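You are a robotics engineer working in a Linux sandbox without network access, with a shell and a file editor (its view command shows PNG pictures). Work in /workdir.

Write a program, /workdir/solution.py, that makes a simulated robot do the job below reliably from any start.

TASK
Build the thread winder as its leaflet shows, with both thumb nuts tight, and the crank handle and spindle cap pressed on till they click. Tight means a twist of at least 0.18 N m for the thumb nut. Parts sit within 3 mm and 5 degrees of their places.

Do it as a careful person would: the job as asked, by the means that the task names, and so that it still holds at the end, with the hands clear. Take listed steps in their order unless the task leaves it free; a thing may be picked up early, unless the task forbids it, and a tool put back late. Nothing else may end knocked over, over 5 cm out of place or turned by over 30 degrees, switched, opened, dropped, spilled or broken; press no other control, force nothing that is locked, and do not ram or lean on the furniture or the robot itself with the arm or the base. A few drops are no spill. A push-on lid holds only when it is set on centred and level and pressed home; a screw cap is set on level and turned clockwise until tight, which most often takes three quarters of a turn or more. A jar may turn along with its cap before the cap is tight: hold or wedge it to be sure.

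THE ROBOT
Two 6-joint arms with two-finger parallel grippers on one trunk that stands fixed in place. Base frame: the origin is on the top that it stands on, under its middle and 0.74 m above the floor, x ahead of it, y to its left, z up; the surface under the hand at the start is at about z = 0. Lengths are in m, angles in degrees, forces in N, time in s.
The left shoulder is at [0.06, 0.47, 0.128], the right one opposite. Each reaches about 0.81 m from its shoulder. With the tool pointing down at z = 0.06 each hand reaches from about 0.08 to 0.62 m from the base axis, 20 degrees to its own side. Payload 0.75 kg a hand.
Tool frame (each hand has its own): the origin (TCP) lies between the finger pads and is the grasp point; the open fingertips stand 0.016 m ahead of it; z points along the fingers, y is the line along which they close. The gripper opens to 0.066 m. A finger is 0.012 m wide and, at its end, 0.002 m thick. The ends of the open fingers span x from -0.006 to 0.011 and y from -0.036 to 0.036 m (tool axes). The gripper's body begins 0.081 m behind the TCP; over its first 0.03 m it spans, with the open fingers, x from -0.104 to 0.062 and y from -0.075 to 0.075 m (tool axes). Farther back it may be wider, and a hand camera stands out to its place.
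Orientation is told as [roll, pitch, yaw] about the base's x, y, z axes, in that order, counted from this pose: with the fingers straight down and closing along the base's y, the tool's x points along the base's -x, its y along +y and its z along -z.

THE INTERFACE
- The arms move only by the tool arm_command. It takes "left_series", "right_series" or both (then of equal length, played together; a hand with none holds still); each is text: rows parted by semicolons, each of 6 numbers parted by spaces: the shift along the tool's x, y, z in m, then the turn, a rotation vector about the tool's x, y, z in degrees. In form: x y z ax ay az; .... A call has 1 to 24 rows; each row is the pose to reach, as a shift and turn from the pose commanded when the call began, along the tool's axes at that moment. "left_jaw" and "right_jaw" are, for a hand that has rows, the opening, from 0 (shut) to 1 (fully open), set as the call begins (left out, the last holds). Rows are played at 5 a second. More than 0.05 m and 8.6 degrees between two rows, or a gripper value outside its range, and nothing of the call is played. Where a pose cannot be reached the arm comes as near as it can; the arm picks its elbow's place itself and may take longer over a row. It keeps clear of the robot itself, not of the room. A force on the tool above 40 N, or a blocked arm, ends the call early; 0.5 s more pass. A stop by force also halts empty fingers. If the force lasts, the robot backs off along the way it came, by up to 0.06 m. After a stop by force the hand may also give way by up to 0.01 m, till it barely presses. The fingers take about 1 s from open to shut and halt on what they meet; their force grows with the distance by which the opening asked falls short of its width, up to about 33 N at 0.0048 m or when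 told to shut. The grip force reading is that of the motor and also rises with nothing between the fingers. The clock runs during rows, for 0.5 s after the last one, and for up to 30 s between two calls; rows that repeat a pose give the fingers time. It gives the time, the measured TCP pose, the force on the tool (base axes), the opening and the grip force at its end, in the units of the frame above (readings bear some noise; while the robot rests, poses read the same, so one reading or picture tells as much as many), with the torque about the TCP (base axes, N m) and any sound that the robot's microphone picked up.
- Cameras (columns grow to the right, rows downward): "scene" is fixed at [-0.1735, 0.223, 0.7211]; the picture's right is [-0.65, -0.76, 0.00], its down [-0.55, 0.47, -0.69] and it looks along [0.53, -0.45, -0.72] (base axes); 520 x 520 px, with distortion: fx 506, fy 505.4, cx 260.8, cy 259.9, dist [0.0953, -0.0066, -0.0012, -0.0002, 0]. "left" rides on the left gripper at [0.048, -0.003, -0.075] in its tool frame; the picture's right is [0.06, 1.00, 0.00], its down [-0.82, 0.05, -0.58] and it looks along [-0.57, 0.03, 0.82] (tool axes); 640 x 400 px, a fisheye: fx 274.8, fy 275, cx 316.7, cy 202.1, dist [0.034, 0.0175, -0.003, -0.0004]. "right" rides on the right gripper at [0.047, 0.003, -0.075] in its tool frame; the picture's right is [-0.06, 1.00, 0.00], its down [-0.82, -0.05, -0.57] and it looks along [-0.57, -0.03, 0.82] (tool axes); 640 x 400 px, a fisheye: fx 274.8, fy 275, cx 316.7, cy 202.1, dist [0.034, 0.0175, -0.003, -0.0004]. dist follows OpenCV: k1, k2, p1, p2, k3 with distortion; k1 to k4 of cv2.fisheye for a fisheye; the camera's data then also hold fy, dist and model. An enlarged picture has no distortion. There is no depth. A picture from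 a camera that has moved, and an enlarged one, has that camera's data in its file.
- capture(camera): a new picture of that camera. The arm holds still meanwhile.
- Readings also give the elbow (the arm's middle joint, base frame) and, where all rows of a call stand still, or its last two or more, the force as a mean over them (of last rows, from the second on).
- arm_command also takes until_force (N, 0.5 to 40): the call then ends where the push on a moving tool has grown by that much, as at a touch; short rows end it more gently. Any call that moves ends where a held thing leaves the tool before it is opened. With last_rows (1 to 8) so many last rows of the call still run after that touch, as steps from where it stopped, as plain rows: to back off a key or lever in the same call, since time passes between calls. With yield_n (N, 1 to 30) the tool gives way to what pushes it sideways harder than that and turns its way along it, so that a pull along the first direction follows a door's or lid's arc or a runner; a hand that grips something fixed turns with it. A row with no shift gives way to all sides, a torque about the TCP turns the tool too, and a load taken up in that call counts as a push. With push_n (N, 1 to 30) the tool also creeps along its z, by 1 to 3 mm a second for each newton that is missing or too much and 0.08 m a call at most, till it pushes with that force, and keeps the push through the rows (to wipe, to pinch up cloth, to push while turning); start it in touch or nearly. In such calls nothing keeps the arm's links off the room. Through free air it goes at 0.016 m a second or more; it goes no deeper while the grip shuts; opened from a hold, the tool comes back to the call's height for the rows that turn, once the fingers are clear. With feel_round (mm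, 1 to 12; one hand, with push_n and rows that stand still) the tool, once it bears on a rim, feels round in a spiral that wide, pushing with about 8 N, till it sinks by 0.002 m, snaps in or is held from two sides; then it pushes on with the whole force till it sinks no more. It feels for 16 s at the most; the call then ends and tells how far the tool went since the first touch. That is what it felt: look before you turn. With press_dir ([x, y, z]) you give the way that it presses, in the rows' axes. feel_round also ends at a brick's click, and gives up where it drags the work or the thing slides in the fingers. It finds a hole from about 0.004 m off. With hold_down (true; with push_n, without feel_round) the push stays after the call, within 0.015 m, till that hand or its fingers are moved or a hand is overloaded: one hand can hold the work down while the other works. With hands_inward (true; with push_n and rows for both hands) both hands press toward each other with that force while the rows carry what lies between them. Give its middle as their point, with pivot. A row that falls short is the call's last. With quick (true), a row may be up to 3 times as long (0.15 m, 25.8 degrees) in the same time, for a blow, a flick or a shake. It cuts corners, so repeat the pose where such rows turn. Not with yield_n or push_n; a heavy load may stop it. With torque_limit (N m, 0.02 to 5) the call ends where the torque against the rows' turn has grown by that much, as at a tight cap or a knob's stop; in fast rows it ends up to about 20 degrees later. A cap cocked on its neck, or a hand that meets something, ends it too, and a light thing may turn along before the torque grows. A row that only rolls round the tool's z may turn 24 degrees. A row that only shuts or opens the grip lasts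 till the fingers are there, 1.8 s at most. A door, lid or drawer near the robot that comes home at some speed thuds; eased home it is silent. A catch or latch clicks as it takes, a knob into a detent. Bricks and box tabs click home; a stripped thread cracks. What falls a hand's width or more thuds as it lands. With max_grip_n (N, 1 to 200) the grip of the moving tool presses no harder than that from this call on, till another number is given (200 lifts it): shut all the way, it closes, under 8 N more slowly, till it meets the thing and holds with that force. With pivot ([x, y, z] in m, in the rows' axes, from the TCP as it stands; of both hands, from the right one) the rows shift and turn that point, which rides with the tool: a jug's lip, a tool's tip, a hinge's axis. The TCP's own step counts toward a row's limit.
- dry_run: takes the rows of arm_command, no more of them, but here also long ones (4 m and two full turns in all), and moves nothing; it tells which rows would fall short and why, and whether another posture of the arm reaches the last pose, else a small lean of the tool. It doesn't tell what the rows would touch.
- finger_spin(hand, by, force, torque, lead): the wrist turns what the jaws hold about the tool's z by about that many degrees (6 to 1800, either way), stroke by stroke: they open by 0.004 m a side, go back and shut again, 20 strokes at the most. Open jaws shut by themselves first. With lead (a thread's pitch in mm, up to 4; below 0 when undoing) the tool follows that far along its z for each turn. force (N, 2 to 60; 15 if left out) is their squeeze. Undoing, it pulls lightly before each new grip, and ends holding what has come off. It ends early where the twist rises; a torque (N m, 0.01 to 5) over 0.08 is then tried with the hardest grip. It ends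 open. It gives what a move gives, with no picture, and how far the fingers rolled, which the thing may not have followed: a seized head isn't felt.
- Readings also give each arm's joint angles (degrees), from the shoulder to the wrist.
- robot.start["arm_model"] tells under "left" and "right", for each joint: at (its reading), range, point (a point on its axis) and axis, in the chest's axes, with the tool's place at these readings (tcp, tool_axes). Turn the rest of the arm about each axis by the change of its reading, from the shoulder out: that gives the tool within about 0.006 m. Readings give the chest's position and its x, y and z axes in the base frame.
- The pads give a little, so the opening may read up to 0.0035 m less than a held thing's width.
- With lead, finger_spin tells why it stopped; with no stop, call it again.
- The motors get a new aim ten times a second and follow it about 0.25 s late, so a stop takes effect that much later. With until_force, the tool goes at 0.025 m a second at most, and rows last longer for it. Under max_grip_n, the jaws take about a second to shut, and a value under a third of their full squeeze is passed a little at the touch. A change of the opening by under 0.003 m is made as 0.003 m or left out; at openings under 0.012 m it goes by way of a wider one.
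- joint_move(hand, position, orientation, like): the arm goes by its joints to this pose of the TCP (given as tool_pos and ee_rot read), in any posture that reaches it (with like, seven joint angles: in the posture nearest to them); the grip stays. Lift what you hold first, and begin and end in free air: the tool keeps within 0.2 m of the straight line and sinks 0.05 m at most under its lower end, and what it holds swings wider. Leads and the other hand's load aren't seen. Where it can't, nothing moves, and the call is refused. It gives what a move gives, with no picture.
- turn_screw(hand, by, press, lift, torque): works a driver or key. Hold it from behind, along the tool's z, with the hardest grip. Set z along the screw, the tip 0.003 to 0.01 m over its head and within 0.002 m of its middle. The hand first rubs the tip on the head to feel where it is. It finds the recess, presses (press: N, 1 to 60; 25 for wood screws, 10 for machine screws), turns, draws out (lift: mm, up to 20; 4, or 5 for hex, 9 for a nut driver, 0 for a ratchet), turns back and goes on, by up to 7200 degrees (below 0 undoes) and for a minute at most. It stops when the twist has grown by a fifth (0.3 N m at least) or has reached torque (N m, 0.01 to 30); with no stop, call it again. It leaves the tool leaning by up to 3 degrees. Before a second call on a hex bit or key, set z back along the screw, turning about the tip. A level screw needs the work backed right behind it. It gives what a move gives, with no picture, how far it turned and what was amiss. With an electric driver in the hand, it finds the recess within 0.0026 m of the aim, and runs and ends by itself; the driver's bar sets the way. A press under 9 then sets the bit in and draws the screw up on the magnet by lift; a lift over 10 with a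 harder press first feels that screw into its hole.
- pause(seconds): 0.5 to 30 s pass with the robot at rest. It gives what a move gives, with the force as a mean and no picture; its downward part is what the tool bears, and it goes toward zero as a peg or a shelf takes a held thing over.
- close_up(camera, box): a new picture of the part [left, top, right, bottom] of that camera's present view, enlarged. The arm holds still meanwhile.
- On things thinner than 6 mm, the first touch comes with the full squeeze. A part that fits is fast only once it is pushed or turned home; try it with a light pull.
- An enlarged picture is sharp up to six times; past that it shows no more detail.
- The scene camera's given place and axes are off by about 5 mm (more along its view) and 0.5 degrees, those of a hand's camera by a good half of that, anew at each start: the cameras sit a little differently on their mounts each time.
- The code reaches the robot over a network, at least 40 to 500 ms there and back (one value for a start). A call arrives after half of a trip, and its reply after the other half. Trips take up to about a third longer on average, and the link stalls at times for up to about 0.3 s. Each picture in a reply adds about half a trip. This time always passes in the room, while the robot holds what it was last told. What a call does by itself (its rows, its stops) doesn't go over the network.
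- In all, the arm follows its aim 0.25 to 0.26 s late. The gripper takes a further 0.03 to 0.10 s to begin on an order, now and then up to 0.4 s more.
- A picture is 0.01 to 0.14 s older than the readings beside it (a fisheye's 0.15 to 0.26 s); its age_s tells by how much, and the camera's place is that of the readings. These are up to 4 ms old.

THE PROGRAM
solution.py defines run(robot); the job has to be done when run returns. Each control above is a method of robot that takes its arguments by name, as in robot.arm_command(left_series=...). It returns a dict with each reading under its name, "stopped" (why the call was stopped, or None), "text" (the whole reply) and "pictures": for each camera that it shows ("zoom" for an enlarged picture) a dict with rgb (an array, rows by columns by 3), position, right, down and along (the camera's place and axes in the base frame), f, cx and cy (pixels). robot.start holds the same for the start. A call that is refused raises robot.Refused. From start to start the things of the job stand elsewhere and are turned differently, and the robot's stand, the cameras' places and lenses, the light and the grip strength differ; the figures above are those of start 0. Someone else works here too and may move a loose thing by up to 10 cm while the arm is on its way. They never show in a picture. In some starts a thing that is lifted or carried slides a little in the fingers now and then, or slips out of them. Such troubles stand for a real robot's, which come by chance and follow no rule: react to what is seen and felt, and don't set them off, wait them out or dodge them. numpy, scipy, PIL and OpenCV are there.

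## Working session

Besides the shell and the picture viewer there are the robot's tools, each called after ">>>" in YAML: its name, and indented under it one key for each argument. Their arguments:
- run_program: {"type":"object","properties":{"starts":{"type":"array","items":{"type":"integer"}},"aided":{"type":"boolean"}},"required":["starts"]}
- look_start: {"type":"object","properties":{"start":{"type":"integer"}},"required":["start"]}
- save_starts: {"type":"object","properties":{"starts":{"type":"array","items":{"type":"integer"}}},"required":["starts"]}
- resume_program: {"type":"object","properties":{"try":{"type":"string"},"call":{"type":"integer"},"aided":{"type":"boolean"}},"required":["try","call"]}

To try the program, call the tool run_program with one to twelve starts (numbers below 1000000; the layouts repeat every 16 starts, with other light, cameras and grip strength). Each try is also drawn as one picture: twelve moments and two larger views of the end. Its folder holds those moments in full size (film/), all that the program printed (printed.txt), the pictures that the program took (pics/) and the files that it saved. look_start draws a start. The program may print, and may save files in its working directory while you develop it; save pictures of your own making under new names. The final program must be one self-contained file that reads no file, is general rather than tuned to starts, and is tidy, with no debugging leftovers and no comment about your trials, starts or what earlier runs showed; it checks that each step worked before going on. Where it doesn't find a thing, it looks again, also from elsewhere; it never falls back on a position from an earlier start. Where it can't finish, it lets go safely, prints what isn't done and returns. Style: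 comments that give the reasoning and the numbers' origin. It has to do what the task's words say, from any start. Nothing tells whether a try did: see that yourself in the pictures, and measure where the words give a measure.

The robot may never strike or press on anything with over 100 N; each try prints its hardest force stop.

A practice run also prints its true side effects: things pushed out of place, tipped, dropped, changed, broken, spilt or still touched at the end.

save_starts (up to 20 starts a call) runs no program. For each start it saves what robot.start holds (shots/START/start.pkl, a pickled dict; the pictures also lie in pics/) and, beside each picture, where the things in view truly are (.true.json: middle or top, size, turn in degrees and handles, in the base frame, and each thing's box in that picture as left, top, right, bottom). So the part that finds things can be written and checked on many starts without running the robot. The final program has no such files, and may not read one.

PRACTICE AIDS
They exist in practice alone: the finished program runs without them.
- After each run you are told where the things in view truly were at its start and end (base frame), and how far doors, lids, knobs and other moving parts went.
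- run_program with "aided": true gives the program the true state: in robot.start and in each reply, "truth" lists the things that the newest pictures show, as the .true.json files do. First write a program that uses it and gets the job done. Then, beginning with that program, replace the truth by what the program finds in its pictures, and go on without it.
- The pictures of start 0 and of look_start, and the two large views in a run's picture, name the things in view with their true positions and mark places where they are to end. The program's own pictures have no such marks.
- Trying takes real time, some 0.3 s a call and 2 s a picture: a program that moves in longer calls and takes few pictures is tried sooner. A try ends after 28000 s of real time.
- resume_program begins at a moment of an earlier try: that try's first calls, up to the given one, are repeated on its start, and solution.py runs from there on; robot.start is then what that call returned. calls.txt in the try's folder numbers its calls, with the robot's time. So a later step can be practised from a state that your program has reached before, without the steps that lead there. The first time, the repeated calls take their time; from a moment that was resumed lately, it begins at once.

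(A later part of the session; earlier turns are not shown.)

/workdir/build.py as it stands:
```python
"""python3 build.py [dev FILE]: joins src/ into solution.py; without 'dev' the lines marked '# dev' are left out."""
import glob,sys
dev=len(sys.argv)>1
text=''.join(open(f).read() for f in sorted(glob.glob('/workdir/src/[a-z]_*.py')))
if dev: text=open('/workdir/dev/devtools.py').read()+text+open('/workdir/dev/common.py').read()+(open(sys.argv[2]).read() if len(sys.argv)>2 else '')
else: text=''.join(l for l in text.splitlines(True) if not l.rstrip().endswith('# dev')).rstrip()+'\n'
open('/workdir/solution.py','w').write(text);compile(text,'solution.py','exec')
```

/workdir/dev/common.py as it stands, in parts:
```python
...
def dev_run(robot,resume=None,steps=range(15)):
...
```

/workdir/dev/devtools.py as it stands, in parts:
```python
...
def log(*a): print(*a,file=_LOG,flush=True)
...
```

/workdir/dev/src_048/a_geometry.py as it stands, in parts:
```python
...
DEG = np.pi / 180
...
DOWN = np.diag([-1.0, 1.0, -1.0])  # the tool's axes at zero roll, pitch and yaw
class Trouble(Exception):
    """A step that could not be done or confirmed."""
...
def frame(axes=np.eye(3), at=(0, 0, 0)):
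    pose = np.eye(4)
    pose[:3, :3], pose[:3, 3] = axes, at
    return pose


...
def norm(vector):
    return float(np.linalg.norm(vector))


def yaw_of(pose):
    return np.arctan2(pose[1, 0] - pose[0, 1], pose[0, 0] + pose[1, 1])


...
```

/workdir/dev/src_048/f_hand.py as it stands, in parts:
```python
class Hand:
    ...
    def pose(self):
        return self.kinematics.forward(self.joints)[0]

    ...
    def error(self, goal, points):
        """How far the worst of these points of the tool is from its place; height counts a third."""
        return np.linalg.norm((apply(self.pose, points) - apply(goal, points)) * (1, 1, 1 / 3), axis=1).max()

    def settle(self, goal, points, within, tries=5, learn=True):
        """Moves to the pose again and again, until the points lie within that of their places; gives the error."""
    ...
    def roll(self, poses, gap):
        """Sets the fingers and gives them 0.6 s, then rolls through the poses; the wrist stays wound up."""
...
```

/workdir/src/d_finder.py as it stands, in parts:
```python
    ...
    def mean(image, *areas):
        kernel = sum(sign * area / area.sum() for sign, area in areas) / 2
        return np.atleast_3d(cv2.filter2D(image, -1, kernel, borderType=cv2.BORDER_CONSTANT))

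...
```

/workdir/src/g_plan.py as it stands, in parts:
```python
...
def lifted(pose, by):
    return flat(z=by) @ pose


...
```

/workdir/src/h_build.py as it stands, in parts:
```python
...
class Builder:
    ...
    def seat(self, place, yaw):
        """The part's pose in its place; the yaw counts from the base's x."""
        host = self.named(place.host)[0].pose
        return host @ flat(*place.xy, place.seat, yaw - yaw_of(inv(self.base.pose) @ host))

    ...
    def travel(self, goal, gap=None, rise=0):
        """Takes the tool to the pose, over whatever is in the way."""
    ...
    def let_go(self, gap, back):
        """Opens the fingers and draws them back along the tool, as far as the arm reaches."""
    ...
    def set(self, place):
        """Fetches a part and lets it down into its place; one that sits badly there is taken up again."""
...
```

```bash
cd /workdir; python3 - <<'E'
import glob,re,numpy as np
rows=[]
for f in sorted(glob.glob('runs/04[5-9]*/log.txt')):
    tw=[]
    for l in open(f):
        m=re.match(r'\s*twist (\d+) (\S+) gap (\S+) \[(.*)\]',l)
        if m: tw.append((int(m[1]),float(m[2]),float(m[4].split()[5])))
        elif l.strip().startswith('tight'):
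            t=np.array(tw);base=np.median(t[:,1]);rows.append((f.split('/')[1],t[-1,0],base,t[-7:,1]-base,t[-1,2]-np.median(t[:,2])));tw=[]
        elif 'TROUBLE' in l: tw=[]
np.set_printoptions(precision=2,suppress=True,linewidth=200)
print(len(rows),'turned',np.percentile([r[1] for r in rows],[0,5,50,95,100]),'base',np.percentile([r[2] for r in rows],[0,5,50,95,100]))
print('last',np.percentile([r[3][-1] for r in rows],[0,5,50,95,100]),'max',np.percentile([r[3].max() for r in rows],[0,5,50,95,100]),'lag',np.percentile([r[4] for r in rows],[0,5,50,95,100]))
for r in sorted(rows,key=lambda r:r[4])[::-1][:8]: print(r)
for r in sorted(rows,key=lambda r:r[3].max())[:5]: print(r)
E
```

```text
112 turned [2178.  2181.3 2208.  2318.1 2598. ] base [0.09 0.11 0.14 0.17 0.18]
last [0.07 0.14 0.3  0.38 0.42] max [0.17 0.24 0.3  0.38 0.42] lag [-1.27 -1.1  -0.71 -0.3   0.09]
('045_start94', np.float64(2274.0), np.float64(0.14), array([0.02, 0.05, 0.09, 0.16, 0.2 , 0.18, 0.12]), np.float64(0.09000000000000008))
('049_start140', np.float64(2238.0), np.float64(0.11), array([0.14, 0.07, 0.04, 0.13, 0.31, 0.14, 0.22]), np.float64(-0.09999999999999998))
('046_start104', np.float64(2208.0), np.float64(0.16), array([0.03, 0.1 , 0.11, 0.17, 0.17, 0.16, 0.12]), np.float64(-0.29500000000000004))
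('046_start110', np.float64(2328.0), np.float64(0.15), array([0.2 , 0.  , 0.04, 0.21, 0.05, 0.35, 0.17]), np.float64(-0.29999999999999993))
('046_start108', np.float64(2190.0), np.float64(0.155), array([ 0.05, -0.02,  0.13,  0.13,  0.27,  0.15,  0.13]), np.float64(-0.3))
('048_start82', np.float64(2208.0), np.float64(0.12), array([ 0.01, -0.07,  0.03,  0.17,  0.1 ,  0.22,  0.31]), np.float64(-0.30000000000000004))
('045_start95', np.float64(2190.0), np.float64(0.15), array([0.01, 0.02, 0.09, 0.11, 0.15, 0.28, 0.2 ]), np.float64(-0.30000000000000004))
('045_start93', np.float64(2208.0), np.float64(0.13), array([0.03, 0.01, 0.07, 0.08, 0.21, 0.3 , 0.1 ]), np.float64(-0.305))
('046_start104', np.float64(2208.0), np.float64(0.16), array([0.03, 0.1 , 0.11, 0.17, 0.17, 0.16, 0.12]), np.float64(-0.29500000000000004))
('045_start94', np.float64(2274.0), np.float64(0.14), array([0.02, 0.05, 0.09, 0.16, 0.2 , 0.18, 0.12]), np.float64(0.09000000000000008))
('049_start141', np.float64(2208.0), np.float64(0.14), array([0.01, 0.07, 0.17, 0.21, 0.06, 0.1 , 0.21]), np.float64(-0.35))
('047_start117', np.float64(2430.0), np.float64(0.14), array([0.06, 0.03, 0.09, 0.17, 0.23, 0.21, 0.11]), np.float64(-0.34))
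('046_start109', np.float64(2598.0), np.float64(0.17), array([-0.03, -0.03,  0.24,  0.18,  0.15,  0.06,  0.15]), np.float64(-0.6000000000000001))
```

```bash
cd /workdir; cat > dev/nuts.py <<'E'
import glob,re,sys,numpy as np
def nuts(pats):
    rows=[]
    for f in sorted(sum([glob.glob('/workdir/runs/%s*/log.txt'%p) for p in pats],[])):
        tw=[];new=0;off=None;grip=0
        for l in open(f):
            m=re.match(r'\s*play (\d+) .* off \[(.*?)\]',l)
            if m: new=int(m[1])>2;off=[float(v) for v in m[2].split()]
            m=re.match(r'\s*gripped (\S+) (\S+)',l)
            if m: grip=float(m[2])
            m=re.match(r'\s*twist (\d+) (\S+) gap (\S+) \[(.*)\]',l)
            if m: tw.append((int(m[1]),float(m[2]),off[5],new,float(m[3])))
            elif l.strip().startswith('tight'): rows.append((f.split('/')[-2],np.array(tw),grip));tw=[]
            elif 'TROUBLE' in l: tw=[]
    return rows
if __name__=='__main__':
    rows=nuts(sys.argv[1:]);out=[]
    for n,t,g in rows:
        single=t[t[:,0]>1950];b=np.median(single[:,2]);lag=b-t[:,2]
        out.append((lag[-12:].max(),n,g,t,lag))
    print(np.percentile([o[0] for o in out],[0,5,25,50,75,95,100]))
    out.sort(key=lambda o:o[0])
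    for m,n,g,t,lag in out[:10]+out[len(out)//2:][:2]:
        print(n,g,int(t[-1,0]));print('   tw ',' '.join('%s%5.2f'%('|' if k else ' ',v) for v,k in zip(t[-16:,1]-np.median(t[:,1]),t[-16:,3])));print('   lag',' '.join('%s%5.2f'%('|' if k else ' ',v) for v,k in zip(lag[-16:]*0.384,t[-16:,3])))
E
python3 dev/nuts.py 045 046 047 048 049
```

```text
[0.18    0.36375 0.52875 0.6925  0.815   1.05225 1.25   ]
049_start141 32.9 2208
   tw    0.00  -0.02  -0.03  -0.03  -0.03   0.00  -0.03   0.02   0.05 | 0.01   0.07   0.17   0.21   0.06   0.10   0.21
   lag   0.03  -0.03  -0.06  -0.02  -0.00  -0.10  -0.02  -0.03   0.05 |-0.08   0.01   0.02  -0.02  -0.12   0.04   0.07
049_start132 25.9 2220
   tw   -0.03  -0.03   0.02  -0.02   0.01   0.00   0.07 | 0.04   0.08   0.05   0.08  -0.04   0.15   0.20   0.29   0.16
   lag   0.02   0.03  -0.03   0.01   0.04   0.03   0.08 | 0.11   0.06   0.05   0.09  -0.07   0.03  -0.02   0.08   0.02
046_start110 26.2 2220
   tw   -0.04   0.02  -0.06  -0.02   0.00  -0.03   0.02 | 0.08   0.16   0.04  -0.02   0.13   0.17   0.25   0.18   0.17
   lag   0.04   0.00  -0.12   0.03   0.08  -0.04  -0.06 |-0.02   0.08   0.03  -0.02   0.08   0.04   0.12   0.08   0.09
048_start124 33.0 2196
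   tw   -0.05  -0.03  -0.04   0.04  -0.09  -0.03  -0.03  -0.03   0.01   0.04   0.10 | 0.07   0.04   0.17   0.27   0.33
   lag  -0.07  -0.12  -0.01  -0.04  -0.05   0.00  -0.05  -0.07  -0.05  -0.01   0.01 | 0.13   0.08   0.04   0.03   0.12
046_start106 32.9 2196
   tw   -0.03  -0.01  -0.02  -0.01  -0.05   0.01   0.01  -0.02   0.05  -0.01   0.05 | 0.07   0.09   0.17   0.25   0.36
   lag  -0.08  -0.13  -0.11   0.06   0.00  -0.08   0.00  -0.08  -0.02  -0.03   0.07 |-0.02   0.06   0.07   0.12   0.13
049_start136 29.8 2208
   tw  |-0.01   0.02   0.01  -0.02   0.02   0.01  -0.07   0.01 | 0.07   0.09   0.11   0.13   0.08   0.17   0.21   0.31
   lag | 0.01  -0.05  -0.05  -0.02  -0.02   0.05  -0.18   0.02 |-0.01   0.03   0.07   0.06   0.03   0.04   0.13   0.07
049_start132 26.1 2190
   tw    0.06  -0.02  -0.02 | 0.03   0.09   0.05   0.05   0.00   0.04  -0.05   0.01 | 0.02   0.23   0.27   0.16   0.22
   lag   0.09  -0.13   0.01 | 0.01   0.08   0.08   0.04  -0.12  -0.08  -0.17  -0.05 |-0.25   0.07   0.12   0.01   0.14
048_start123 25.0 2202
   tw    0.00  -0.06   0.02  -0.03  -0.01   0.01   0.03   0.02   0.02   0.06 | 0.02   0.03   0.13   0.12   0.26   0.29
   lag  -0.04  -0.15  -0.12  -0.07  -0.13  -0.15  -0.12  -0.03  -0.04   0.07 | 0.15   0.04   0.12   0.08  -0.05   0.10
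047_start115 32.7 2184
   tw    0.00   0.00  -0.02  -0.03  -0.02  -0.02  -0.04  -0.01   0.01   0.02   0.06   0.09   0.11 | 0.12   0.17   0.29
   lag  -0.03   0.02  -0.01  -0.07  -0.01  -0.07  -0.01  -0.08  -0.01  -0.05   0.10   0.09   0.02 | 0.15   0.03   0.12
046_start104 30.2 2256
   tw    0.05   0.05   0.04   0.13 |-0.01  -0.04  -0.03  -0.04   0.00   0.02   0.01 | 0.02   0.14   0.19   0.24   0.36
   lag   0.08   0.05   0.03   0.08 |-0.18  -0.12  -0.03  -0.11  -0.07   0.00  -0.18 |-0.03   0.03   0.03   0.15   0.09
049_start141 33.0 2214
   tw   -0.03   0.03  -0.07   0.01 | 0.00   0.03  -0.05  -0.01   0.05  -0.05   0.06 | 0.01   0.13   0.19   0.24   0.27
   lag  -0.05   0.03  -0.18   0.07 | 0.01   0.03  -0.22  -0.21   0.06  -0.24   0.08 | 0.04   0.06   0.16   0.18   0.27
049_start134 32.1 2244
   tw   -0.09  -0.11   0.01   0.03   0.01   0.05 |-0.07   0.07   0.05   0.13   0.13   0.15   0.15 | 0.05   0.24   0.33
   lag  -0.10  -0.17   0.06  -0.07   0.02   0.04 |-0.13   0.13   0.07   0.12   0.17   0.15   0.21 |-0.03   0.27   0.21
```

```bash
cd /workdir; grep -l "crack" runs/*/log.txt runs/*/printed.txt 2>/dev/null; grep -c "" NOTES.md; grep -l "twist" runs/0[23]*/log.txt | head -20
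```

```text
9
runs/030_start0/log.txt
```

```bash
cd /workdir; ls -d runs/02* runs/03* runs/040* runs/041*| tr '\n' ' '; grep -n "twist" runs/030_start0/log.txt | tail -32 | cut -c1-200; cat dev/devtools.py
```

```text
runs/020_start0 runs/021_start0 runs/021_start3 runs/022_start0 runs/023_start0 runs/024_start0 runs/025_start0 runs/026_start0 runs/027_start0 runs/028_start0 runs/029_start0 runs/030_start0 runs/031_start0 runs/032_start0 runs/033_start0 runs/034_start0 runs/035_start32 runs/035_start33 runs/035_start34 runs/035_start35 runs/035_start36 runs/035_start37 runs/035_start38 runs/035_start39 runs/036_start40 runs/036_start41 runs/036_start42 runs/036_start43 runs/036_start44 runs/036_start45 runs/036_start46 runs/036_start47 runs/037_start48 runs/037_start49 runs/037_start50 runs/037_start51 runs/037_start52 runs/037_start53 runs/037_start54 runs/037_start55 runs/038_start56 runs/038_start57 runs/038_start58 runs/038_start59 runs/038_start60 runs/038_start61 runs/038_start62 runs/038_start63 runs/039_start64 runs/039_start65 runs/040_start64 runs/040_start65 runs/041_start64 674:    twist 1950 0.04 gap 25.1
682:    twist 1960 0.12 gap 25.4
684:    twist 1970 0.12 gap 25.4
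686:    twist 1980 0.07 gap 25.1
688:    twist 1990 0.12 gap 25.1
690:    twist 2000 0.10 gap 25.1
698:    twist 2010 0.13 gap 25.7
700:    twist 2020 0.08 gap 25.7
702:    twist 2030 0.04 gap 25.7
704:    twist 2040 0.08 gap 25.7
706:    twist 2050 0.03 gap 25.7
714:    twist 2060 0.15 gap 25.7
716:    twist 2070 0.07 gap 25.4
718:    twist 2080 0.06 gap 25.4
720:    twist 2090 0.12 gap 25.4
722:    twist 2100 0.06 gap 25.4
730:    twist 2110 0.07 gap 25.1
732:    twist 2120 0.07 gap 25.1
734:    twist 2130 0.13 gap 25.1
736:    twist 2140 0.08 gap 25.1
738:    twist 2150 0.06 gap 25.1
746:    twist 2160 -0.09 gap 25.4
748:    twist 2170 0.13 gap 25.4
750:    twist 2180 0.15 gap 25.4
752:    twist 2190 0.11 gap 25.1
754:    twist 2200 0.27 gap 25.1
762:    twist 2210 0.11 gap 25.7
764:    twist 2220 0.24 gap 25.1
766:    twist 2230 0.28 gap 25.1
768:    twist 2240 0.21 gap 25.4
770:    twist 2250 0.13 gap 25.1
780:    twist 2260 0.35 gap 25.7
# development helpers that the built development program gets in front
import sys,pickle,time,os
sys.path.insert(0,'/workdir')
import numpy as np, cv2
np.set_printoptions(suppress=True,linewidth=220,precision=2)
_LOG=open('log.txt','a');_N=[0]
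def log(*a): print(*a,file=_LOG,flush=True)
def vec(T): return untwist(T)*[1,1,1,1/DEG,1/DEG,1/DEG]
def snap(tag,views,items):
    _N[0]+=1;os.makedirs('fits',exist_ok=True)
    for i,view in enumerate(views):
        img=np.ascontiguousarray(view.rgb.copy())
        for it in items:
            P,uv,n=outline(view,it[0],it[1],it[2] if len(it)>2 else ())
            if len(P)==0: continue
            d,c=nearest_edges(view,uv,n,2)
            for u,dd,cc in zip(uv,d,c):
                cv2.circle(img,tuple(int(v) for v in u*16),12,(0,255,0) if abs(dd)<0.8 and cc>0.25 else (255,0,255),-1,cv2.LINE_AA,4)
        cv2.imwrite('fits/%03d_%d_%s.png'%(_N[0],i,tag.replace(' ','_')),img[...,::-1])
    log('    snap',_N[0],tag)
NAMES={'winder base':'base','large red gear':'red gear','white gear':'white gear','green spindle gear':'green gear','bridge plate':'bridge','spacer sleeve':'sleeve','empty yellow core':'core','thread guide':'thread guide','tension disc':'tension disc','teal thread spool':'spool','thumb nut':'thumb nut','crank handle':'crank','spindle cap':'cap'}
def true_things(truth):
    out=[]
    for t in truth:
        if t['name'] not in NAMES: continue
        k=NAMES[t['name']];T=flat(t['centre'][0]*1000,t['centre'][1]*1000,t['foot_top_z'][0]*1000,t['yaw']*DEG)
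        if k=='white gear': T=T@flat(yaw=11.25*DEG)
        if k=='crank': T=T@flat(18.6)
        out.append((k,T))
    return out
class Counter:
    """wraps the robot to count its calls and to log true moves"""
    def __init__(s,robot,n=0): s.__dict__.update(robot=robot,n=n,start=robot.start,Refused=robot.Refused,last={},busy=None,truth=None)
    def __getattr__(s,name):
        f=getattr(s.robot,name)
        def call(**k):
            r=f(**k);s.n+=1
            if r.get('truth'):
                s.truth=r['truth'];groups={}
                for t in r['truth']: groups.setdefault(NAMES.get(t['name'],t['name']),[]).append(np.array(t['centre'])*1000)
                for k_,cs in groups.items():
                    old=s.last.setdefault(k_,[]);free=list(range(len(old)));new=[]
                    for c in cs:
                        near=[i for i in free if norm(c-old[i])<(1.5 if k_=='base' else 4)]
                        if near: free.remove(near[0])
                        else: new.append(c)
                    for c in new:
                        if len(old)<(2 if k_ in('sleeve','thumb nut','tension disc') else 1): old.append(c);continue
                        if not free: continue
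                        i=min(free,key=lambda i:norm(c-old[i]));free.remove(i)
                        if k_!=s.busy or (abs(c[2]-old[i][2])<1.5 and norm(c-old[i])>8 and not s.builder.held): log('  TRUE MOVE',k_,old[i].round(),'->',c.round(),'call',s.n)
                        old[i]=c
            return r
        return call
def extra(reply): return [l for l in reply['text'].split('\n') if not l.startswith(('time_s','left_','right_','chest','right joints allow','truth','stops so far'))]
def slidelog(b):
    t=b.hand.robot.truth
    if not t or not b.held: return
    c=apply(b.hand.pose@b.hold,(0,0,b.held.kind.height/2));T=[x for x in t if NAMES.get(x['name'])==b.held.kind.name]
    if not T: return
    x=min(T,key=lambda x:norm(np.array(x['centre'])*1000-c));d=x['centre'][2]*1000-b.hand.pose[2,3]
    key=(id(b.grasp),);old=b.__dict__.get('_sl')
    if old and old[0]==key and abs(d-old[1])>2.5: log('  SLIDE',b.held.kind.name,'%.1f'%(d-old[1]),'true',x['centre'],x.get('foot_top_z'),'in',sys._getframe(2).f_code.co_name,'call',b.hand.robot.n,'gap',b.hand.gap)
    b._sl=(key,d,b.grasp)
```

```bash
cd /workdir; cat > dev/r4.py <<'E'
def tighten(self, place):
    hand, nut, wide = self.hand, place.thing, place.kind.grips[0].width + 8
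    nut.pose = self.seat(place, 0)
    stroke, twists, pads = self.stroke(nut), [], [(0, 0, 10)]
    self.travel(lifted(stroke[0], 30), wide)
    left=None
    while len(twists) < 200:
        level = max(place.proud - place.turned / 360, 0)
        start, poses = lifted(stroke[0], level), [lifted(tool, level - 0.3) for tool in stroke[1:]]
        if twists:
            hand.roll([lifted(tool, level) for tool in stroke[-2::-1]], wide)
        if hand.error(start, pads) > 1.5 and hand.settle(start, pads, 0.9, 3) > 4:
            raise Trouble("the fingers do not get round a thumb nut")
        steps = [poses] if place.turned + 6 * len(poses) < 5.3 * 360 else [[pose] for pose in poses]
        for step in steps:
            if not hand.roll(step, 0 if step is steps[0] else None) or abs(hand.gap - wide + 9) > 3:
                raise Trouble("the fingers lost a thumb nut")
            place.turned += 6 * len(step)
            twists.append(hand.twist)
            T=[t for t in hand.robot.truth if t['name']=='thumb nut'];t=min(T,key=lambda t:norm(np.array(t['centre'][:2])*1000-nut.pose[:2,3]))
            B=[t for t in hand.robot.truth if t['name']=='winder base']
            log("NUT",place.turned,int(step is steps[0]),"%.2f"%hand.twist,"%.1f"%hand.gap,t['yaw'],B[0]['yaw'] if B else 999,"%.1f"%(yaw_of(hand.pose@frame(DOWN))/DEG),hand.reply["right_grasp_force"],hand.reply.get('heard'))
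            if left is None and len(twists) > 9 and np.mean(twists[-5:]) > np.median(twists) + 0.15:
                log("NUT detected", place.turned);left=14
            if left is not None:
                left-=1
                if left<0:
                    self.let_go(wide, 45);log("NUT end",t);return
Builder.tighten=tighten
def run(robot): dev_run(robot,steps=[3,4,5,6,7])
E
python3 build.py dev dev/r4.py
```

```text
(no output)
```

>>> run_program:
  starts: [141,132,104,94,69,108]
  aided: true

```text
start 141: the program ran to its end; ended at 996 s after 530 calls; force stops 0; side effects: none; picture: runs/051_start141/film.png
truly, at the start (base frame, m): winder base middle [0.238, -0.231, 0.033], turned -71.0 degrees; large red gear middle [0.166, 0.026, 0.026], turned -108.0 degrees; white gear middle [0.36, -0.019, 0.006], turned -83.0 degrees; green spindle gear middle [0.474, 0.068, 0.05], turned -108.0 degrees; bridge plate middle [0.39, -0.185, 0.014], turned -90.0 degrees; spacer sleeve middle [0.356, 0.064, 0.009], turned -107.0 degrees; spacer sleeve middle [0.417, -0.026, 0.009], turned -87.0 degrees; empty yellow core middle [0.282, -0.432, 0.031], turned -65.0 degrees; thread guide middle [0.458, -0.405, 0.036], turned -102.0 degrees; tension disc middle [0.456, -0.28, 0.005], turned -92.0 degrees; tension disc middle [0.343, -0.469, 0.005], turned -123.0 degrees; teal thread spool middle [0.419, -0.482, 0.046], turned -94.0 degrees; thumb nut middle [0.462, -0.157, 0.007], turned 85.0 degrees; thumb nut middle [0.408, -0.326, 0.007], turned 73.0 degrees; crank handle middle [0.203, -0.469, 0.019], turned -88.0 degrees; spindle cap middle [0.376, -0.415, 0.008], turned 77.0 degrees
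truly, at the end (base frame, m): winder base middle [0.238, -0.231, 0.033], turned -71.0 degrees; large red gear middle [0.166, 0.026, 0.026], turned -108.0 degrees; white gear middle [0.36, -0.019, 0.006], turned -83.0 degrees; green spindle gear middle [0.474, 0.068, 0.05], turned -108.0 degrees; bridge plate middle [0.225, -0.194, 0.037], turned -72.0 degrees; spacer sleeve middle [0.194, -0.102, 0.024], turned -106.0 degrees; spacer sleeve middle [0.256, -0.286, 0.024], turned -24.0 degrees; empty yellow core middle [0.282, -0.432, 0.031], turned -65.0 degrees; thread guide middle [0.458, -0.405, 0.036], turned -102.0 degrees; tension disc middle [0.456, -0.28, 0.005], turned -92.0 degrees; tension disc middle [0.343, -0.469, 0.005], turned -123.0 degrees; teal thread spool middle [0.419, -0.482, 0.046], turned -94.0 degrees; thumb nut middle [0.256, -0.286, 0.047], turned -72.0 degrees; thumb nut middle [0.194, -0.102, 0.047], turned 123.0 degrees; crank handle middle [0.203, -0.469, 0.019], turned -88.0 degrees; loom base middle [0.27, 0.43, 0.024], turned -90.0 degrees
all in place

start 132: the program ran to its end; ended at 920 s after 549 calls; force stops 0; side effects: none; picture: runs/051_start132/film.png
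truly, at the start (base frame, m): winder base middle [0.259, -0.235, 0.033], turned -95.0 degrees; large red gear middle [0.213, -0.01, 0.026], turned -105.0 degrees; white gear middle [0.388, 0.006, 0.006], turned -82.0 degrees; green spindle gear middle [0.469, 0.069, 0.05], turned -88.0 degrees; bridge plate middle [0.389, -0.2, 0.014], turned -86.0 degrees; spacer sleeve middle [0.453, -0.009, 0.009], turned -83.0 degrees; spacer sleeve middle [0.33, -0.028, 0.009], turned -56.0 degrees; empty yellow core middle [0.294, -0.457, 0.031], turned -91.0 degrees; thread guide middle [0.421, -0.404, 0.036], turned -55.0 degrees; tension disc middle [0.374, -0.357, 0.005], turned -105.0 degrees; tension disc middle [0.45, -0.34, 0.005], turned -96.0 degrees; teal thread spool middle [0.401, -0.487, 0.046], turned -80.0 degrees; thumb nut middle [0.453, -0.119, 0.007], turned 92.0 degrees; thumb nut middle [0.462, -0.188, 0.007], turned 88.0 degrees; crank handle middle [0.229, -0.479, 0.019], turned -70.0 degrees; spindle cap middle [0.365, -0.413, 0.008], turned 80.0 degrees
truly, at the end (base frame, m): winder base middle [0.259, -0.235, 0.033], turned -95.0 degrees; large red gear middle [0.213, -0.01, 0.026], turned -105.0 degrees; white gear middle [0.388, 0.006, 0.006], turned -82.0 degrees; green spindle gear middle [0.469, 0.069, 0.05], turned -88.0 degrees; bridge plate middle [0.263, -0.195, 0.037], turned -95.0 degrees; spacer sleeve middle [0.254, -0.292, 0.024], turned -115.0 degrees; spacer sleeve middle [0.271, -0.098, 0.024], turned -60.0 degrees; empty yellow core middle [0.294, -0.457, 0.031], turned -91.0 degrees; thread guide middle [0.421, -0.404, 0.036], turned -55.0 degrees; tension disc middle [0.374, -0.357, 0.005], turned -105.0 degrees; tension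 disc middle [0.45, -0.34, 0.005], turned -96.0 degrees; teal thread spool middle [0.401, -0.487, 0.046], turned -80.0 degrees; thumb nut middle [0.271, -0.099, 0.047], turned -47.0 degrees; thumb nut middle [0.254, -0.293, 0.047], turned -76.0 degrees; crank handle middle [0.229, -0.479, 0.019], turned -70.0 degrees; spindle cap middle [0.365, -0.413, 0.008], turned 80.0 degrees
all in place

start 104: the program ran to its end; ended at 1002 s after 565 calls; force stops 0; side effects: none; picture: runs/051_start104/film.png
truly, at the start (base frame, m): winder base middle [0.238, -0.214, 0.033], turned -70.0 degrees; large red gear middle [0.139, 0.012, 0.026], turned -92.0 degrees; white gear middle [0.302, 0.047, 0.006], turned -60.0 degrees; green spindle gear middle [0.49, 0.042, 0.05], turned -93.0 degrees; bridge plate middle [0.394, -0.193, 0.014], turned -92.0 degrees; spacer sleeve middle [0.395, 0.042, 0.009], turned -117.0 degrees; spacer sleeve middle [0.376, -0.026, 0.009], turned -126.0 degrees; empty yellow core middle [0.37, -0.469, 0.031], turned -71.0 degrees; thread guide middle [0.345, -0.418, 0.036], turned -119.0 degrees; tension disc middle [0.39, -0.357, 0.005], turned -76.0 degrees; tension disc middle [0.457, -0.347, 0.005], turned -89.0 degrees; teal thread spool middle [0.429, -0.468, 0.046], turned -61.0 degrees; thumb nut middle [0.46, -0.132, 0.007], turned 84.0 degrees; thumb nut middle [0.456, -0.232, 0.007], turned 79.0 degrees; crank handle middle [0.211, -0.46, 0.019], turned -52.0 degrees; spindle cap middle [0.388, -0.402, 0.008], turned 85.0 degrees
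truly, at the end (base frame, m): winder base middle [0.236, -0.215, 0.033], turned -70.0 degrees; large red gear middle [0.139, 0.012, 0.026], turned -92.0 degrees; white gear middle [0.302, 0.047, 0.006], turned -60.0 degrees; green spindle gear middle [0.49, 0.042, 0.05], turned -93.0 degrees; bridge plate middle [0.223, -0.177, 0.037], turned -71.0 degrees; spacer sleeve middle [0.256, -0.269, 0.024], turned 68.0 degrees; spacer sleeve middle [0.191, -0.085, 0.024], turned -105.0 degrees; empty yellow core middle [0.37, -0.469, 0.031], turned -71.0 degrees; thread guide middle [0.345, -0.418, 0.036], turned -119.0 degrees; tension disc middle [0.39, -0.357, 0.005], turned -76.0 degrees; tension disc middle [0.457, -0.347, 0.005], turned -89.0 degrees; teal thread spool middle [0.429, -0.468, 0.046], turned -61.0 degrees; thumb nut middle [0.256, -0.269, 0.047], turned -146.0 degrees; thumb nut middle [0.191, -0.086, 0.047], turned -58.0 degrees; crank handle middle [0.211, -0.46, 0.019], turned -52.0 degrees; spindle cap middle [0.388, -0.402, 0.008], turned 85.0 degrees
all in place

start 94: the program ran to its end; ended at 1482 s after 869 calls; force stops 0; side effects: none; picture: runs/051_start94/film.png
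truly, at the start (base frame, m): winder base middle [0.223, -0.222, 0.033], turned -103.0 degrees; large red gear middle [0.141, 0.027, 0.026], turned -102.0 degrees; white gear middle [0.291, 0.028, 0.006], turned -59.0 degrees; green spindle gear middle [0.426, 0.08, 0.05], turned -72.0 degrees; bridge plate middle [0.381, -0.194, 0.014], turned -81.0 degrees; spacer sleeve middle [0.391, 0.011, 0.009], turned -83.0 degrees; spacer sleeve middle [0.454, -0.058, 0.009], turned -92.0 degrees; empty yellow core middle [0.258, -0.429, 0.031], turned -71.0 degrees; thread guide middle [0.379, -0.451, 0.036], turned -114.0 degrees; tension disc middle [0.455, -0.293, 0.005], turned -94.0 degrees; tension disc middle [0.459, -0.244, 0.005], turned -93.0 degrees; teal thread spool middle [0.371, -0.363, 0.046], turned -81.0 degrees; thumb nut middle [0.456, -0.139, 0.007], turned 99.0 degrees; thumb nut middle [0.452, -0.192, 0.007], turned 85.0 degrees; crank handle middle [0.183, -0.458, 0.019], turned -95.0 degrees; spindle cap middle [0.278, -0.532, 0.008], turned 88.0 degrees
truly, at the end (base frame, m): winder base middle [0.223, -0.222, 0.033], turned -103.0 degrees; large red gear middle [0.141, 0.027, 0.026], turned -102.0 degrees; white gear middle [0.291, 0.028, 0.006], turned -59.0 degrees; green spindle gear middle [0.426, 0.08, 0.05], turned -72.0 degrees; bridge plate middle [0.232, -0.183, 0.037], turned -103.0 degrees; spacer sleeve middle [0.254, -0.089, 0.025], turned -81.0 degrees; spacer sleeve middle [0.209, -0.278, 0.024], turned 134.0 degrees; empty yellow core middle [0.258, -0.429, 0.031], turned -71.0 degrees; thread guide middle [0.379, -0.451, 0.036], turned -114.0 degrees; tension disc middle [0.455, -0.293, 0.005], turned -94.0 degrees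; tension disc middle [0.459, -0.244, 0.005], turned -93.0 degrees; teal thread spool middle [0.371, -0.363, 0.046], turned -81.0 degrees; thumb nut middle [0.209, -0.278, 0.047], turned -26.0 degrees; thumb nut middle [0.254, -0.088, 0.047], turned 172.0 degrees; crank handle middle [0.183, -0.458, 0.019], turned -95.0 degrees; spindle cap middle [0.278, -0.532, 0.008], turned 88.0 degrees
bridge: the bridge slipped out of the fingers
thumb nut: the thumb nut slipped out of the fingers
thumb nut: the fingers lost a thumb nut
thumb nut: the fingers lost a thumb nut
thumb nut: the thumb nut is not where it should be
all in place

start 69: the program ran to its end; ended at 1236 s after 606 calls; force stops 0; side effects: none; picture: runs/051_start69/film.png
truly, at the start (base frame, m): winder base middle [0.238, -0.233, 0.033], turned -95.0 degrees; large red gear middle [0.231, 0.021, 0.026], turned -97.0 degrees; white gear middle [0.389, -0.024, 0.006], turned -114.0 degrees; green spindle gear middle [0.373, 0.077, 0.05], turned -86.0 degrees; bridge plate middle [0.371, -0.196, 0.014], turned -92.0 degrees; spacer sleeve middle [0.461, -0.011, 0.009], turned -93.0 degrees; spacer sleeve middle [0.323, 0.022, 0.009], turned -103.0 degrees; empty yellow core middle [0.255, -0.452, 0.031], turned -92.0 degrees; thread guide middle [0.353, -0.374, 0.036], turned -102.0 degrees; tension disc middle [0.44, -0.289, 0.005], turned -81.0 degrees; tension disc middle [0.383, -0.458, 0.005], turned -112.0 degrees; teal thread spool middle [0.41, -0.403, 0.046], turned -94.0 degrees; thumb nut middle [0.459, -0.131, 0.007], turned 92.0 degrees; thumb nut middle [0.448, -0.219, 0.007], turned 93.0 degrees; crank handle middle [0.186, -0.486, 0.019], turned -117.0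 degrees; spindle cap middle [0.299, -0.507, 0.008], turned 79.0 degrees
truly, at the end (base frame, m): winder base middle [0.238, -0.233, 0.033], turned -95.0 degrees; large red gear middle [0.231, 0.021, 0.026], turned -97.0 degrees; white gear middle [0.389, -0.024, 0.006], turned -114.0 degrees; green spindle gear middle [0.373, 0.077, 0.05], turned -86.0 degrees; bridge plate middle [0.241, -0.193, 0.037], turned -95.0 degrees; spacer sleeve middle [0.232, -0.289, 0.024], turned 113.0 degrees; spacer sleeve middle [0.249, -0.096, 0.024], turned 117.0 degrees; empty yellow core middle [0.255, -0.452, 0.031], turned -92.0 degrees; thread guide middle [0.353, -0.374, 0.036], turned -102.0 degrees; tension disc middle [0.44, -0.289, 0.005], turned -81.0 degrees; tension disc middle [0.383, -0.458, 0.005], turned -112.0 degrees; teal thread spool middle [0.41, -0.403, 0.046], turned -94.0 degrees; thumb nut middle [0.233, -0.29, 0.047], turned -45.0 degrees; thumb nut middle [0.25, -0.096, 0.047], turned -103.0 degrees; crank handle middle [0.186, -0.486, 0.019], turned -117.0 degrees; spindle cap middle [0.299, -0.507, 0.008], turned 79.0 degrees
sleeve: the fingers missed the sleeve
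all in place

start 108: the program ran to its end; ended at 1094 s after 599 calls; force stops 0; side effects: none; picture: runs/051_start108/film.png
truly, at the start (base frame, m): winder base middle [0.266, -0.23, 0.033], turned -94.0 degrees; large red gear middle [0.241, -0.007, 0.026], turned -88.0 degrees; white gear middle [0.389, -0.048, 0.006], turned -110.0 degrees; green spindle gear middle [0.49, 0.038, 0.05], turned -101.0 degrees; bridge plate middle [0.378, -0.206, 0.014], turned -90.0 degrees; spacer sleeve middle [0.427, 0.041, 0.009], turned -68.0 degrees; spacer sleeve middle [0.379, 0.023, 0.009], turned -102.0 degrees; empty yellow core middle [0.267, -0.426, 0.031], turned -62.0 degrees; thread guide middle [0.409, -0.416, 0.036], turned -82.0 degrees; tension disc middle [0.456, -0.273, 0.005], turned -86.0 degrees; tension disc middle [0.454, -0.409, 0.005], turned -111.0 degrees; teal thread spool middle [0.368, -0.529, 0.046], turned -53.0 degrees; thumb nut middle [0.44, -0.152, 0.007], turned 74.0 degrees; thumb nut middle [0.46, -0.214, 0.007], turned 92.0 degrees; crank handle middle [0.21, -0.443, 0.019], turned -111.0 degrees; spindle cap middle [0.32, -0.458, 0.008], turned 103.0 degrees
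truly, at the end (base frame, m): winder base middle [0.265, -0.23, 0.033], turned -94.0 degrees; large red gear middle [0.241, -0.007, 0.026], turned -88.0 degrees; white gear middle [0.389, -0.048, 0.006], turned -110.0 degrees; green spindle gear middle [0.49, 0.038, 0.05], turned -101.0 degrees; bridge plate middle [0.268, -0.19, 0.037], turned -94.0 degrees; spacer sleeve middle [0.275, -0.093, 0.024], turned -57.0 degrees; spacer sleeve middle [0.262, -0.287, 0.024], turned -109.0 degrees; empty yellow core middle [0.267, -0.426, 0.031], turned -62.0 degrees; thread guide middle [0.409, -0.416, 0.036], turned -82.0 degrees; tension disc middle [0.456, -0.273, 0.005], turned -86.0 degrees; tension disc middle [0.454, -0.409, 0.005], turned -111.0 degrees; teal thread spool middle [0.368, -0.529, 0.046], turned -53.0 degrees; thumb nut middle [0.274, -0.094, 0.047], turned -75.0 degrees; thumb nut middle [0.262, -0.288, 0.047], turned -102.0 degrees; crank handle middle [0.21, -0.443, 0.019], turned -111.0 degrees; spindle cap middle [0.32, -0.458, 0.008], turned 103.0 degrees
sleeve: the sleeve is not where it should be
all in place
```

```bash
cd /workdir; python3 - <<'E'
import glob,numpy as np
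for f in sorted(glob.glob('runs/051*/log.txt')):
    R=[];det=None
    for l in open(f):
        w=l.split()
        if l.startswith('NUT detected'): det=len(R)
        elif l.startswith('NUT end'):
            a=np.array(R)[max(det-9,0):];base=np.median(np.array(R)[:,2]);yaw=-np.unwrap(a[:,4],period=360);k=8
            print(f.split('/')[1],'turned',a[k,0],'base %.2f'%base,'grip',a[k,7],'heard',set(H))
            print('  tw  ',' '.join('%s%3d'%('*' if i==k else '|' if r[1] else ' ',100*(r[2]-base)) for i,r in enumerate(a)))
            print('  yaw ',' '.join('%4d'%(y-yaw[k]) for y in yaw))
            print('  gap ',' '.join('%4.1f'%g for g in a[:,3]));R=[]
        elif l.startswith('NUT'):
            if not R: H=[]
            R.append([float(v) for v in w[1:9]]);H.append(w[9])
        elif 'TROUBLE' in l: print('   ',l.strip(),len(R));R=[]
E
```

```text
051_start104 turned 2208.0 base 0.16 grip 30.0 heard {'None'}
  tw     -6    1 |  4    7   16   18   15    9 * 11   27   32   27   21   18    9   30   34   26   20    7   20 | 24   13
  yaw   -31  -25  -19  -13   -8   -2    0    0    0    2    6    9    9   10   10   10   10   10   11   11   11   11   11
  gap  25.6 25.6 25.8 25.8 25.8 25.8 25.8 25.6 25.2 25.2 25.2 25.4 25.6 25.6 25.2 25.2 25.6 25.8 25.8 25.6 25.2 25.6 25.6
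051_start104 turned 2256.0 base 0.14 grip 30.0 heard {'None'}
  tw     -2   -5   -2    1    6    9   19   25 * 32   26   14    6    6 | 21   14    7   26   47   43   31   14   26   31
  yaw   -46  -40  -34  -28  -22  -16  -10   -4    0    0    0    0    0    1    1    1    1    3    5    5    5    6    6
  gap  25.4 25.4 25.4 25.4 25.4 25.4 25.4 25.4 25.6 25.8 25.8 25.6 25.2 25.6 25.6 25.2 25.2 25.2 25.4 25.6 25.2 24.8 24.8
    TROUBLE sleeve the sleeve is not where it should be call 52 0
051_start108 turned 2196.0 base 0.16 grip 21.9 heard {'None'}
  tw      1   -7    3   -1 |  1    9   15   20 * 27   18   11    7    1    9   18   13   12    9   20   24   13   11   -4
  yaw   -40  -34  -28  -22  -17  -12   -8   -4    0    1    1    1    1    1    2    2    2    2    2    2    3    3    3
  gap  25.6 25.6 25.6 25.6 25.3 25.3 25.3 25.5 25.5 25.8 26.0 26.0 25.6 25.3 25.5 25.6 25.6 25.3 25.3 25.6 26.0 26.0 25.5
051_start108 turned 2262.0 base 0.13 grip 21.8 heard {'None'}
  tw      4    0    9    7    6    7   10   18 * 37   24   20   17 |  7   27   23   14    6   10   38   19   24   19    9
  yaw   -34  -28  -22  -16  -11  -11   -8   -4    0    2    3    3    3    3    4    4    4    4    5    5    5    5    5
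  gap  25.6 25.6 25.6 25.6 25.6 25.3 25.3 25.3 25.5 25.6 26.0 26.0 25.5 25.3 25.6 25.8 25.6 25.3 25.5 25.8 26.0 26.0 25.5
051_start132 turned 2208.0 base 0.15 grip 26.1 heard {'None'}
  tw     -1   -7 |  0    4    7   12   26   18 * 13    6    4   19   25   12   12    1    7   27   13   10    4 | 34   13
  yaw   -35  -33  -27  -21  -15  -10   -4   -1    0    0    0    0    0    0    1    1    1    1    1    1    1    1    2
  gap  25.7 25.4 25.1 25.1 25.1 25.1 25.1 25.1 25.7 25.7 25.1 25.4 25.7 25.9 25.9 25.7 25.4 25.4 25.7 25.7 25.1 25.4 25.9
051_start132 turned 2214.0 base 0.16 grip 25.8 heard {'None'}
  tw     -6 |  7   12    9    1   12   13   17 * 24   20   12    7   20   32   12   12    6   11   17   24 |  4   18   26
  yaw   -25  -19  -14  -11  -11  -11   -7   -3    0    1    1    1    1    1    1    2    2    2    2    2    2    2    2
  gap  25.9 25.9 25.9 25.9 25.7 25.1 25.1 25.1 25.1 25.7 25.7 25.1 25.1 25.4 25.9 25.9 25.7 25.4 25.1 25.7 25.1 25.1 25.4
051_start141 turned 2208.0 base 0.14 grip 33.0 heard {'None'}
  tw     -2    4 |  3   12   13   24    9    1 * 25   35   36   20   12    7   26   42   31   17    7    9   34 | 14    4
  yaw   -28  -22  -16  -11   -4   -1   -1   -1    0    4    8    8    9    9    9    9   10   10   10   10   10   10   10
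  gap  25.5 25.5 25.8 25.8 25.8 25.8 25.8 25.2 25.2 25.2 25.2 25.5 25.5 25.2 25.2 25.5 25.8 25.8 25.5 25.2 25.2 25.5 25.2
051_start141 turned 2208.0 base 0.16 grip 32.8 heard {'None'}
  tw     -1   -5 |  4    6    6    7    9   18 * 28   24   12   12   40   37   30   21   13    6   24   31   21 |  7   35
  yaw   -47  -40  -34  -29  -23  -17  -11   -5    0    1    1    1    2    5    7    7    7    7    7    7    8    8    8
  gap  25.2 25.2 25.5 25.5 25.5 25.5 25.5 25.5 25.5 25.5 25.5 25.2 25.2 25.5 25.8 25.8 25.8 25.2 25.2 25.2 25.5 25.2 25.2
    TROUBLE sleeve the fingers missed the sleeve call 67 0
051_start69 turned 2262.0 base 0.15 grip 19.7 heard {'None'}
  tw      1    1    1    8    9    5   21   19 * 36   21    4    4 | 22   20   18   10   13   29   22    9   11   11   23
  yaw   -34  -28  -22  -18  -17  -13   -9   -5    0    0    0    0    0    1    1    1    1    1    2    2    2    2    2
  gap  25.9 25.9 25.9 25.9 25.4 25.4 25.2 25.2 25.4 25.7 25.9 25.7 25.7 25.9 26.2 25.9 25.7 25.4 25.7 25.9 25.7 25.4 25.4
051_start69 turned 2220.0 base 0.16 grip 20.2 heard {'None'}
  tw   | -5    1   11    4   16   16    6   18 * 32   24    9    4    1   23   18   12   10   10   13 | 16   10   10    7
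  yaw   -20  -14   -8   -3   -3   -3   -3   -3    0    2    2    2    2    2    2    3    3    3    3    3    3    3    3
  gap  25.4 25.4 25.4 25.4 25.9 25.7 25.4 25.4 25.4 25.9 26.2 26.2 25.7 25.4 25.4 25.9 25.7 25.4 25.4 26.2 26.2 25.9 25.4
    TROUBLE bridge the bridge slipped out of the fingers call 159 0
    TROUBLE thumb nut the thumb nut slipped out of the fingers call 236 0
    TROUBLE thumb nut the fingers lost a thumb nut call 308 1
    TROUBLE thumb nut the fingers lost a thumb nut call 333 0
    TROUBLE thumb nut the thumb nut is not where it should be call 646 205
051_start94 turned 2256.0 base 0.17 grip 28.7 heard {'None'}
  tw     -5    3    3   -3   11    9   15   29 * 20   32   23   20   10 | 26   26   13   15   23   39   23   17   13   16
  yaw   -47  -42  -36  -30  -24  -18  -12   -6    0    2    2    2    2    3    3    3    3    4    4    4    4    4    4
  gap  25.5 25.5 25.5 25.5 25.5 25.5 25.5 25.5 25.5 25.8 25.8 25.8 25.5 25.2 25.5 25.5 25.2 25.2 25.5 25.8 25.8 25.5 25.2
```

```bash
cd /workdir; grep -v "play\|candidate\|route\|snap" runs/051_start94/log.txt | sed -n '/=== step 6/,/call 333/p' | cut -c1-200 | head -90; grep -n "^NUT" runs/051_start94/log.txt | sed -n '2,8p;200,215p'
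```

```text
=== step 6 thumb nut call 226 t 345.4 cpu 62
  choose thumb nut score 8.9 grip,pitch,turn,end,src,dst [ 0.   -8.   90.   60.   11.15 12.34] at [ 460.84 -194.37    0.72]
    fit thumb nut 1 share 0.91 n 132 moved [-0.    0.03 -0.02  0.13  0.01  0.05] sd [0.13 0.16 0.56 0.48 0.49 1.5 ]
    settle [0.44] sag [-0.01  1.08  0.48  0.01 -0.04  0.03]
  gripped 25.2 29.1
    vantage 37 cost 0.45 (14, 0, 0)
  SLIDE thumb nut -62.2 true [0.374, -0.092, 0.007] [0.0, 0.013] in travel call 236 gap 0.0
  TROUBLE thumb nut the thumb nut slipped out of the fingers call 236
    fit base 1 share 0.64 n 2294 moved [-0.78  0.02 -0.03 -0.09 -0.33 -0.05] sd [0.14 0.1  0.31 0.09 0.09 0.05]
  survey: missing [] [('rest', 390.0, -196.0), ('leaflet', 503.0, -225.0), ('red gear', 152.0, 26.0), ('white gear', 301.0, 26.0), ('green gear', 436.0, 77.0), ('spool', 379.0, -365.0), ('core', 266.0
  choose thumb nut score 12.0 grip,pitch,turn,end,src,dst [ 0.    0.   90.   60.   12.13 12.4 ] at [383.38 -94.3   -2.17]
    fit thumb nut 1 share 0.82 n 140 moved [-0.02  0.03 -0.04  0.1   0.08  0.01] sd [0.12 0.2  0.54 0.46 0.48 1.42]
    settle [1.55 0.72] sag [-0.01  1.    0.41 -0.03  0.01  0.  ]
  gripped 25.2 28.7
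    vantage 37 cost 0.49 (28, 0, 0)
  SLIDE thumb nut -3.6 true [0.273, -0.065, 0.07] [0.063, 0.077] in travel call 278 gap 25.2
    fit thumb nut 1 share 0.70 n 124 moved [-0.21 -0.23 -2.74 -0.3   0.1  -1.18] sd [0.18 0.25 0.35 0.66 0.83 1.23]
    fit base 1 share 0.72 n 174 moved [ 0.79 -0.16  0.57 -0.07  0.06  0.11] sd [0.2  0.59 0.92 0.25 0.2  0.24]
    settle [0.65 0.66 1.06 0.82 0.83 1.54] sag [-0.02  0.98  0.54 -0.06  0.03  0.01]
    down 10.1 [-0.47 -2.24  9.88 -0.25  0.15 -0.02]
    down 5.6 [ 0.    0.82  7.51  0.25 -0.03  0.  ]
    down 3.6 [-0.33  1.28  7.21  0.34  0.17 -0.  ]
    fit thumb nut 1 share 0.76 n 123 moved [ 0.04  0.03 -0.2  -0.11 -0.21  0.03] sd [0.16 0.23 0.31 0.61 0.75 1.15]
  down [-0.36  1.25  7.01  0.23 -0.04  0.02]
    fit base 1 share 0.95 n 86 moved [-0.28  0.24 -0.59  0.11  0.12 -0.09] sd [0.34 0.6  0.74 0.29 0.27 0.27]
    fit thumb nut 1 share 0.82 n 122 moved [ 0.5   1.64 -9.1  -0.54 -0.01 -0.57] sd [0.18 0.27 0.65 0.77 0.83 1.5 ]
  placed thumb nut [-0.07 -0.55 -2.48 -0.21 -0.03  1.89]
  stroke runs [(-166, 170)]
    settle [0.92 0.5 ] sag [-0.02  1.    0.57 -0.06  0.05  0.05]
NUT 114 1 0.09 25.2 20.0 -103.0 6.6 29.2 None
    settle [1.35 1.75 1.3  1.58] sag [ 0.01  1.04  0.57 -0.09  0.05 -0.  ]
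  TROUBLE thumb nut the fingers lost a thumb nut call 308
    fit base 1 share 0.69 n 1302 moved [-0.53 -0.36  0.44  0.02 -0.17  0.25] sd [0.19 0.13 0.36 0.1  0.09 0.07]
  survey: missing [] [('rest', 390.0, -196.0), ('leaflet', 504.0, -225.0), ('red gear', 151.0, 26.0), ('white gear', 301.0, 26.0), ('green gear', 437.0, 78.0), ('spool', 379.0, -365.0), ('core', 266.0
  stroke runs [(-166, 170)]
    settle [1.49 1.14 1.45 0.57] sag [0.06 1.07 0.45 0.   0.   0.06]
  TROUBLE thumb nut the fingers lost a thumb nut call 333
486:NUT 228 1 0.14 25.2 20.0 -103.0 6.4 28.9 None
491:NUT 342 1 0.11 25.2 -99.0 -103.0 6.3 28.5 None
496:NUT 456 1 0.14 25.5 146.0 -103.0 6.4 29.0 None
501:NUT 570 1 0.15 25.5 31.0 -103.0 6.4 28.7 None
508:NUT 684 1 0.13 25.8 -83.0 -103.0 6.5 29.1 None
516:NUT 798 1 0.12 25.5 164.0 -103.0 6.3 28.6 None
524:NUT 912 1 0.13 25.2 51.0 -103.0 6.4 28.8 None
984:NUT 2928 0 0.14 25.2 -152.0 -103.0 42.5 29.2 None
986:NUT 2934 0 0.14 25.2 -158.0 -103.0 36.6 28.9 None
988:NUT 2940 0 0.12 25.2 -164.0 -103.0 30.5 29.3 None
990:NUT 2946 0 0.18 25.2 -170.0 -103.0 24.4 29.3 None
992:NUT 2952 0 0.16 25.2 -176.0 -103.0 18.6 28.9 None
994:NUT 2958 0 0.13 25.2 179.0 -103.0 12.8 28.7 None
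996:NUT 2964 0 0.16 25.2 172.0 -103.0 6.7 28.8 None
1121:NUT 114 1 0.22 25.2 -51.0 -103.0 -5.3 29.3 None
1127:NUT 228 1 0.16 25.5 -166.0 -103.0 -5.3 29.0 None
1133:NUT 342 1 0.11 25.8 81.0 -103.0 -5.5 28.9 None
1138:NUT 456 1 0.19 25.8 -33.0 -103.0 -5.3 28.9 None
1144:NUT 570 1 0.17 25.5 -145.0 -103.0 -5.1 28.7 None
1150:NUT 684 1 0.19 25.2 102.0 -103.0 -5.1 29.5 None
1153:NUT 798 1 0.08 25.2 -13.0 -103.0 -5.8 28.7 None
1156:NUT 912 1 0.19 25.5 -126.0 -103.0 -5.2 28.9 None
1159:NUT 1026 1 0.22 25.2 121.0 -103.0 -5.1 29.4 None
```

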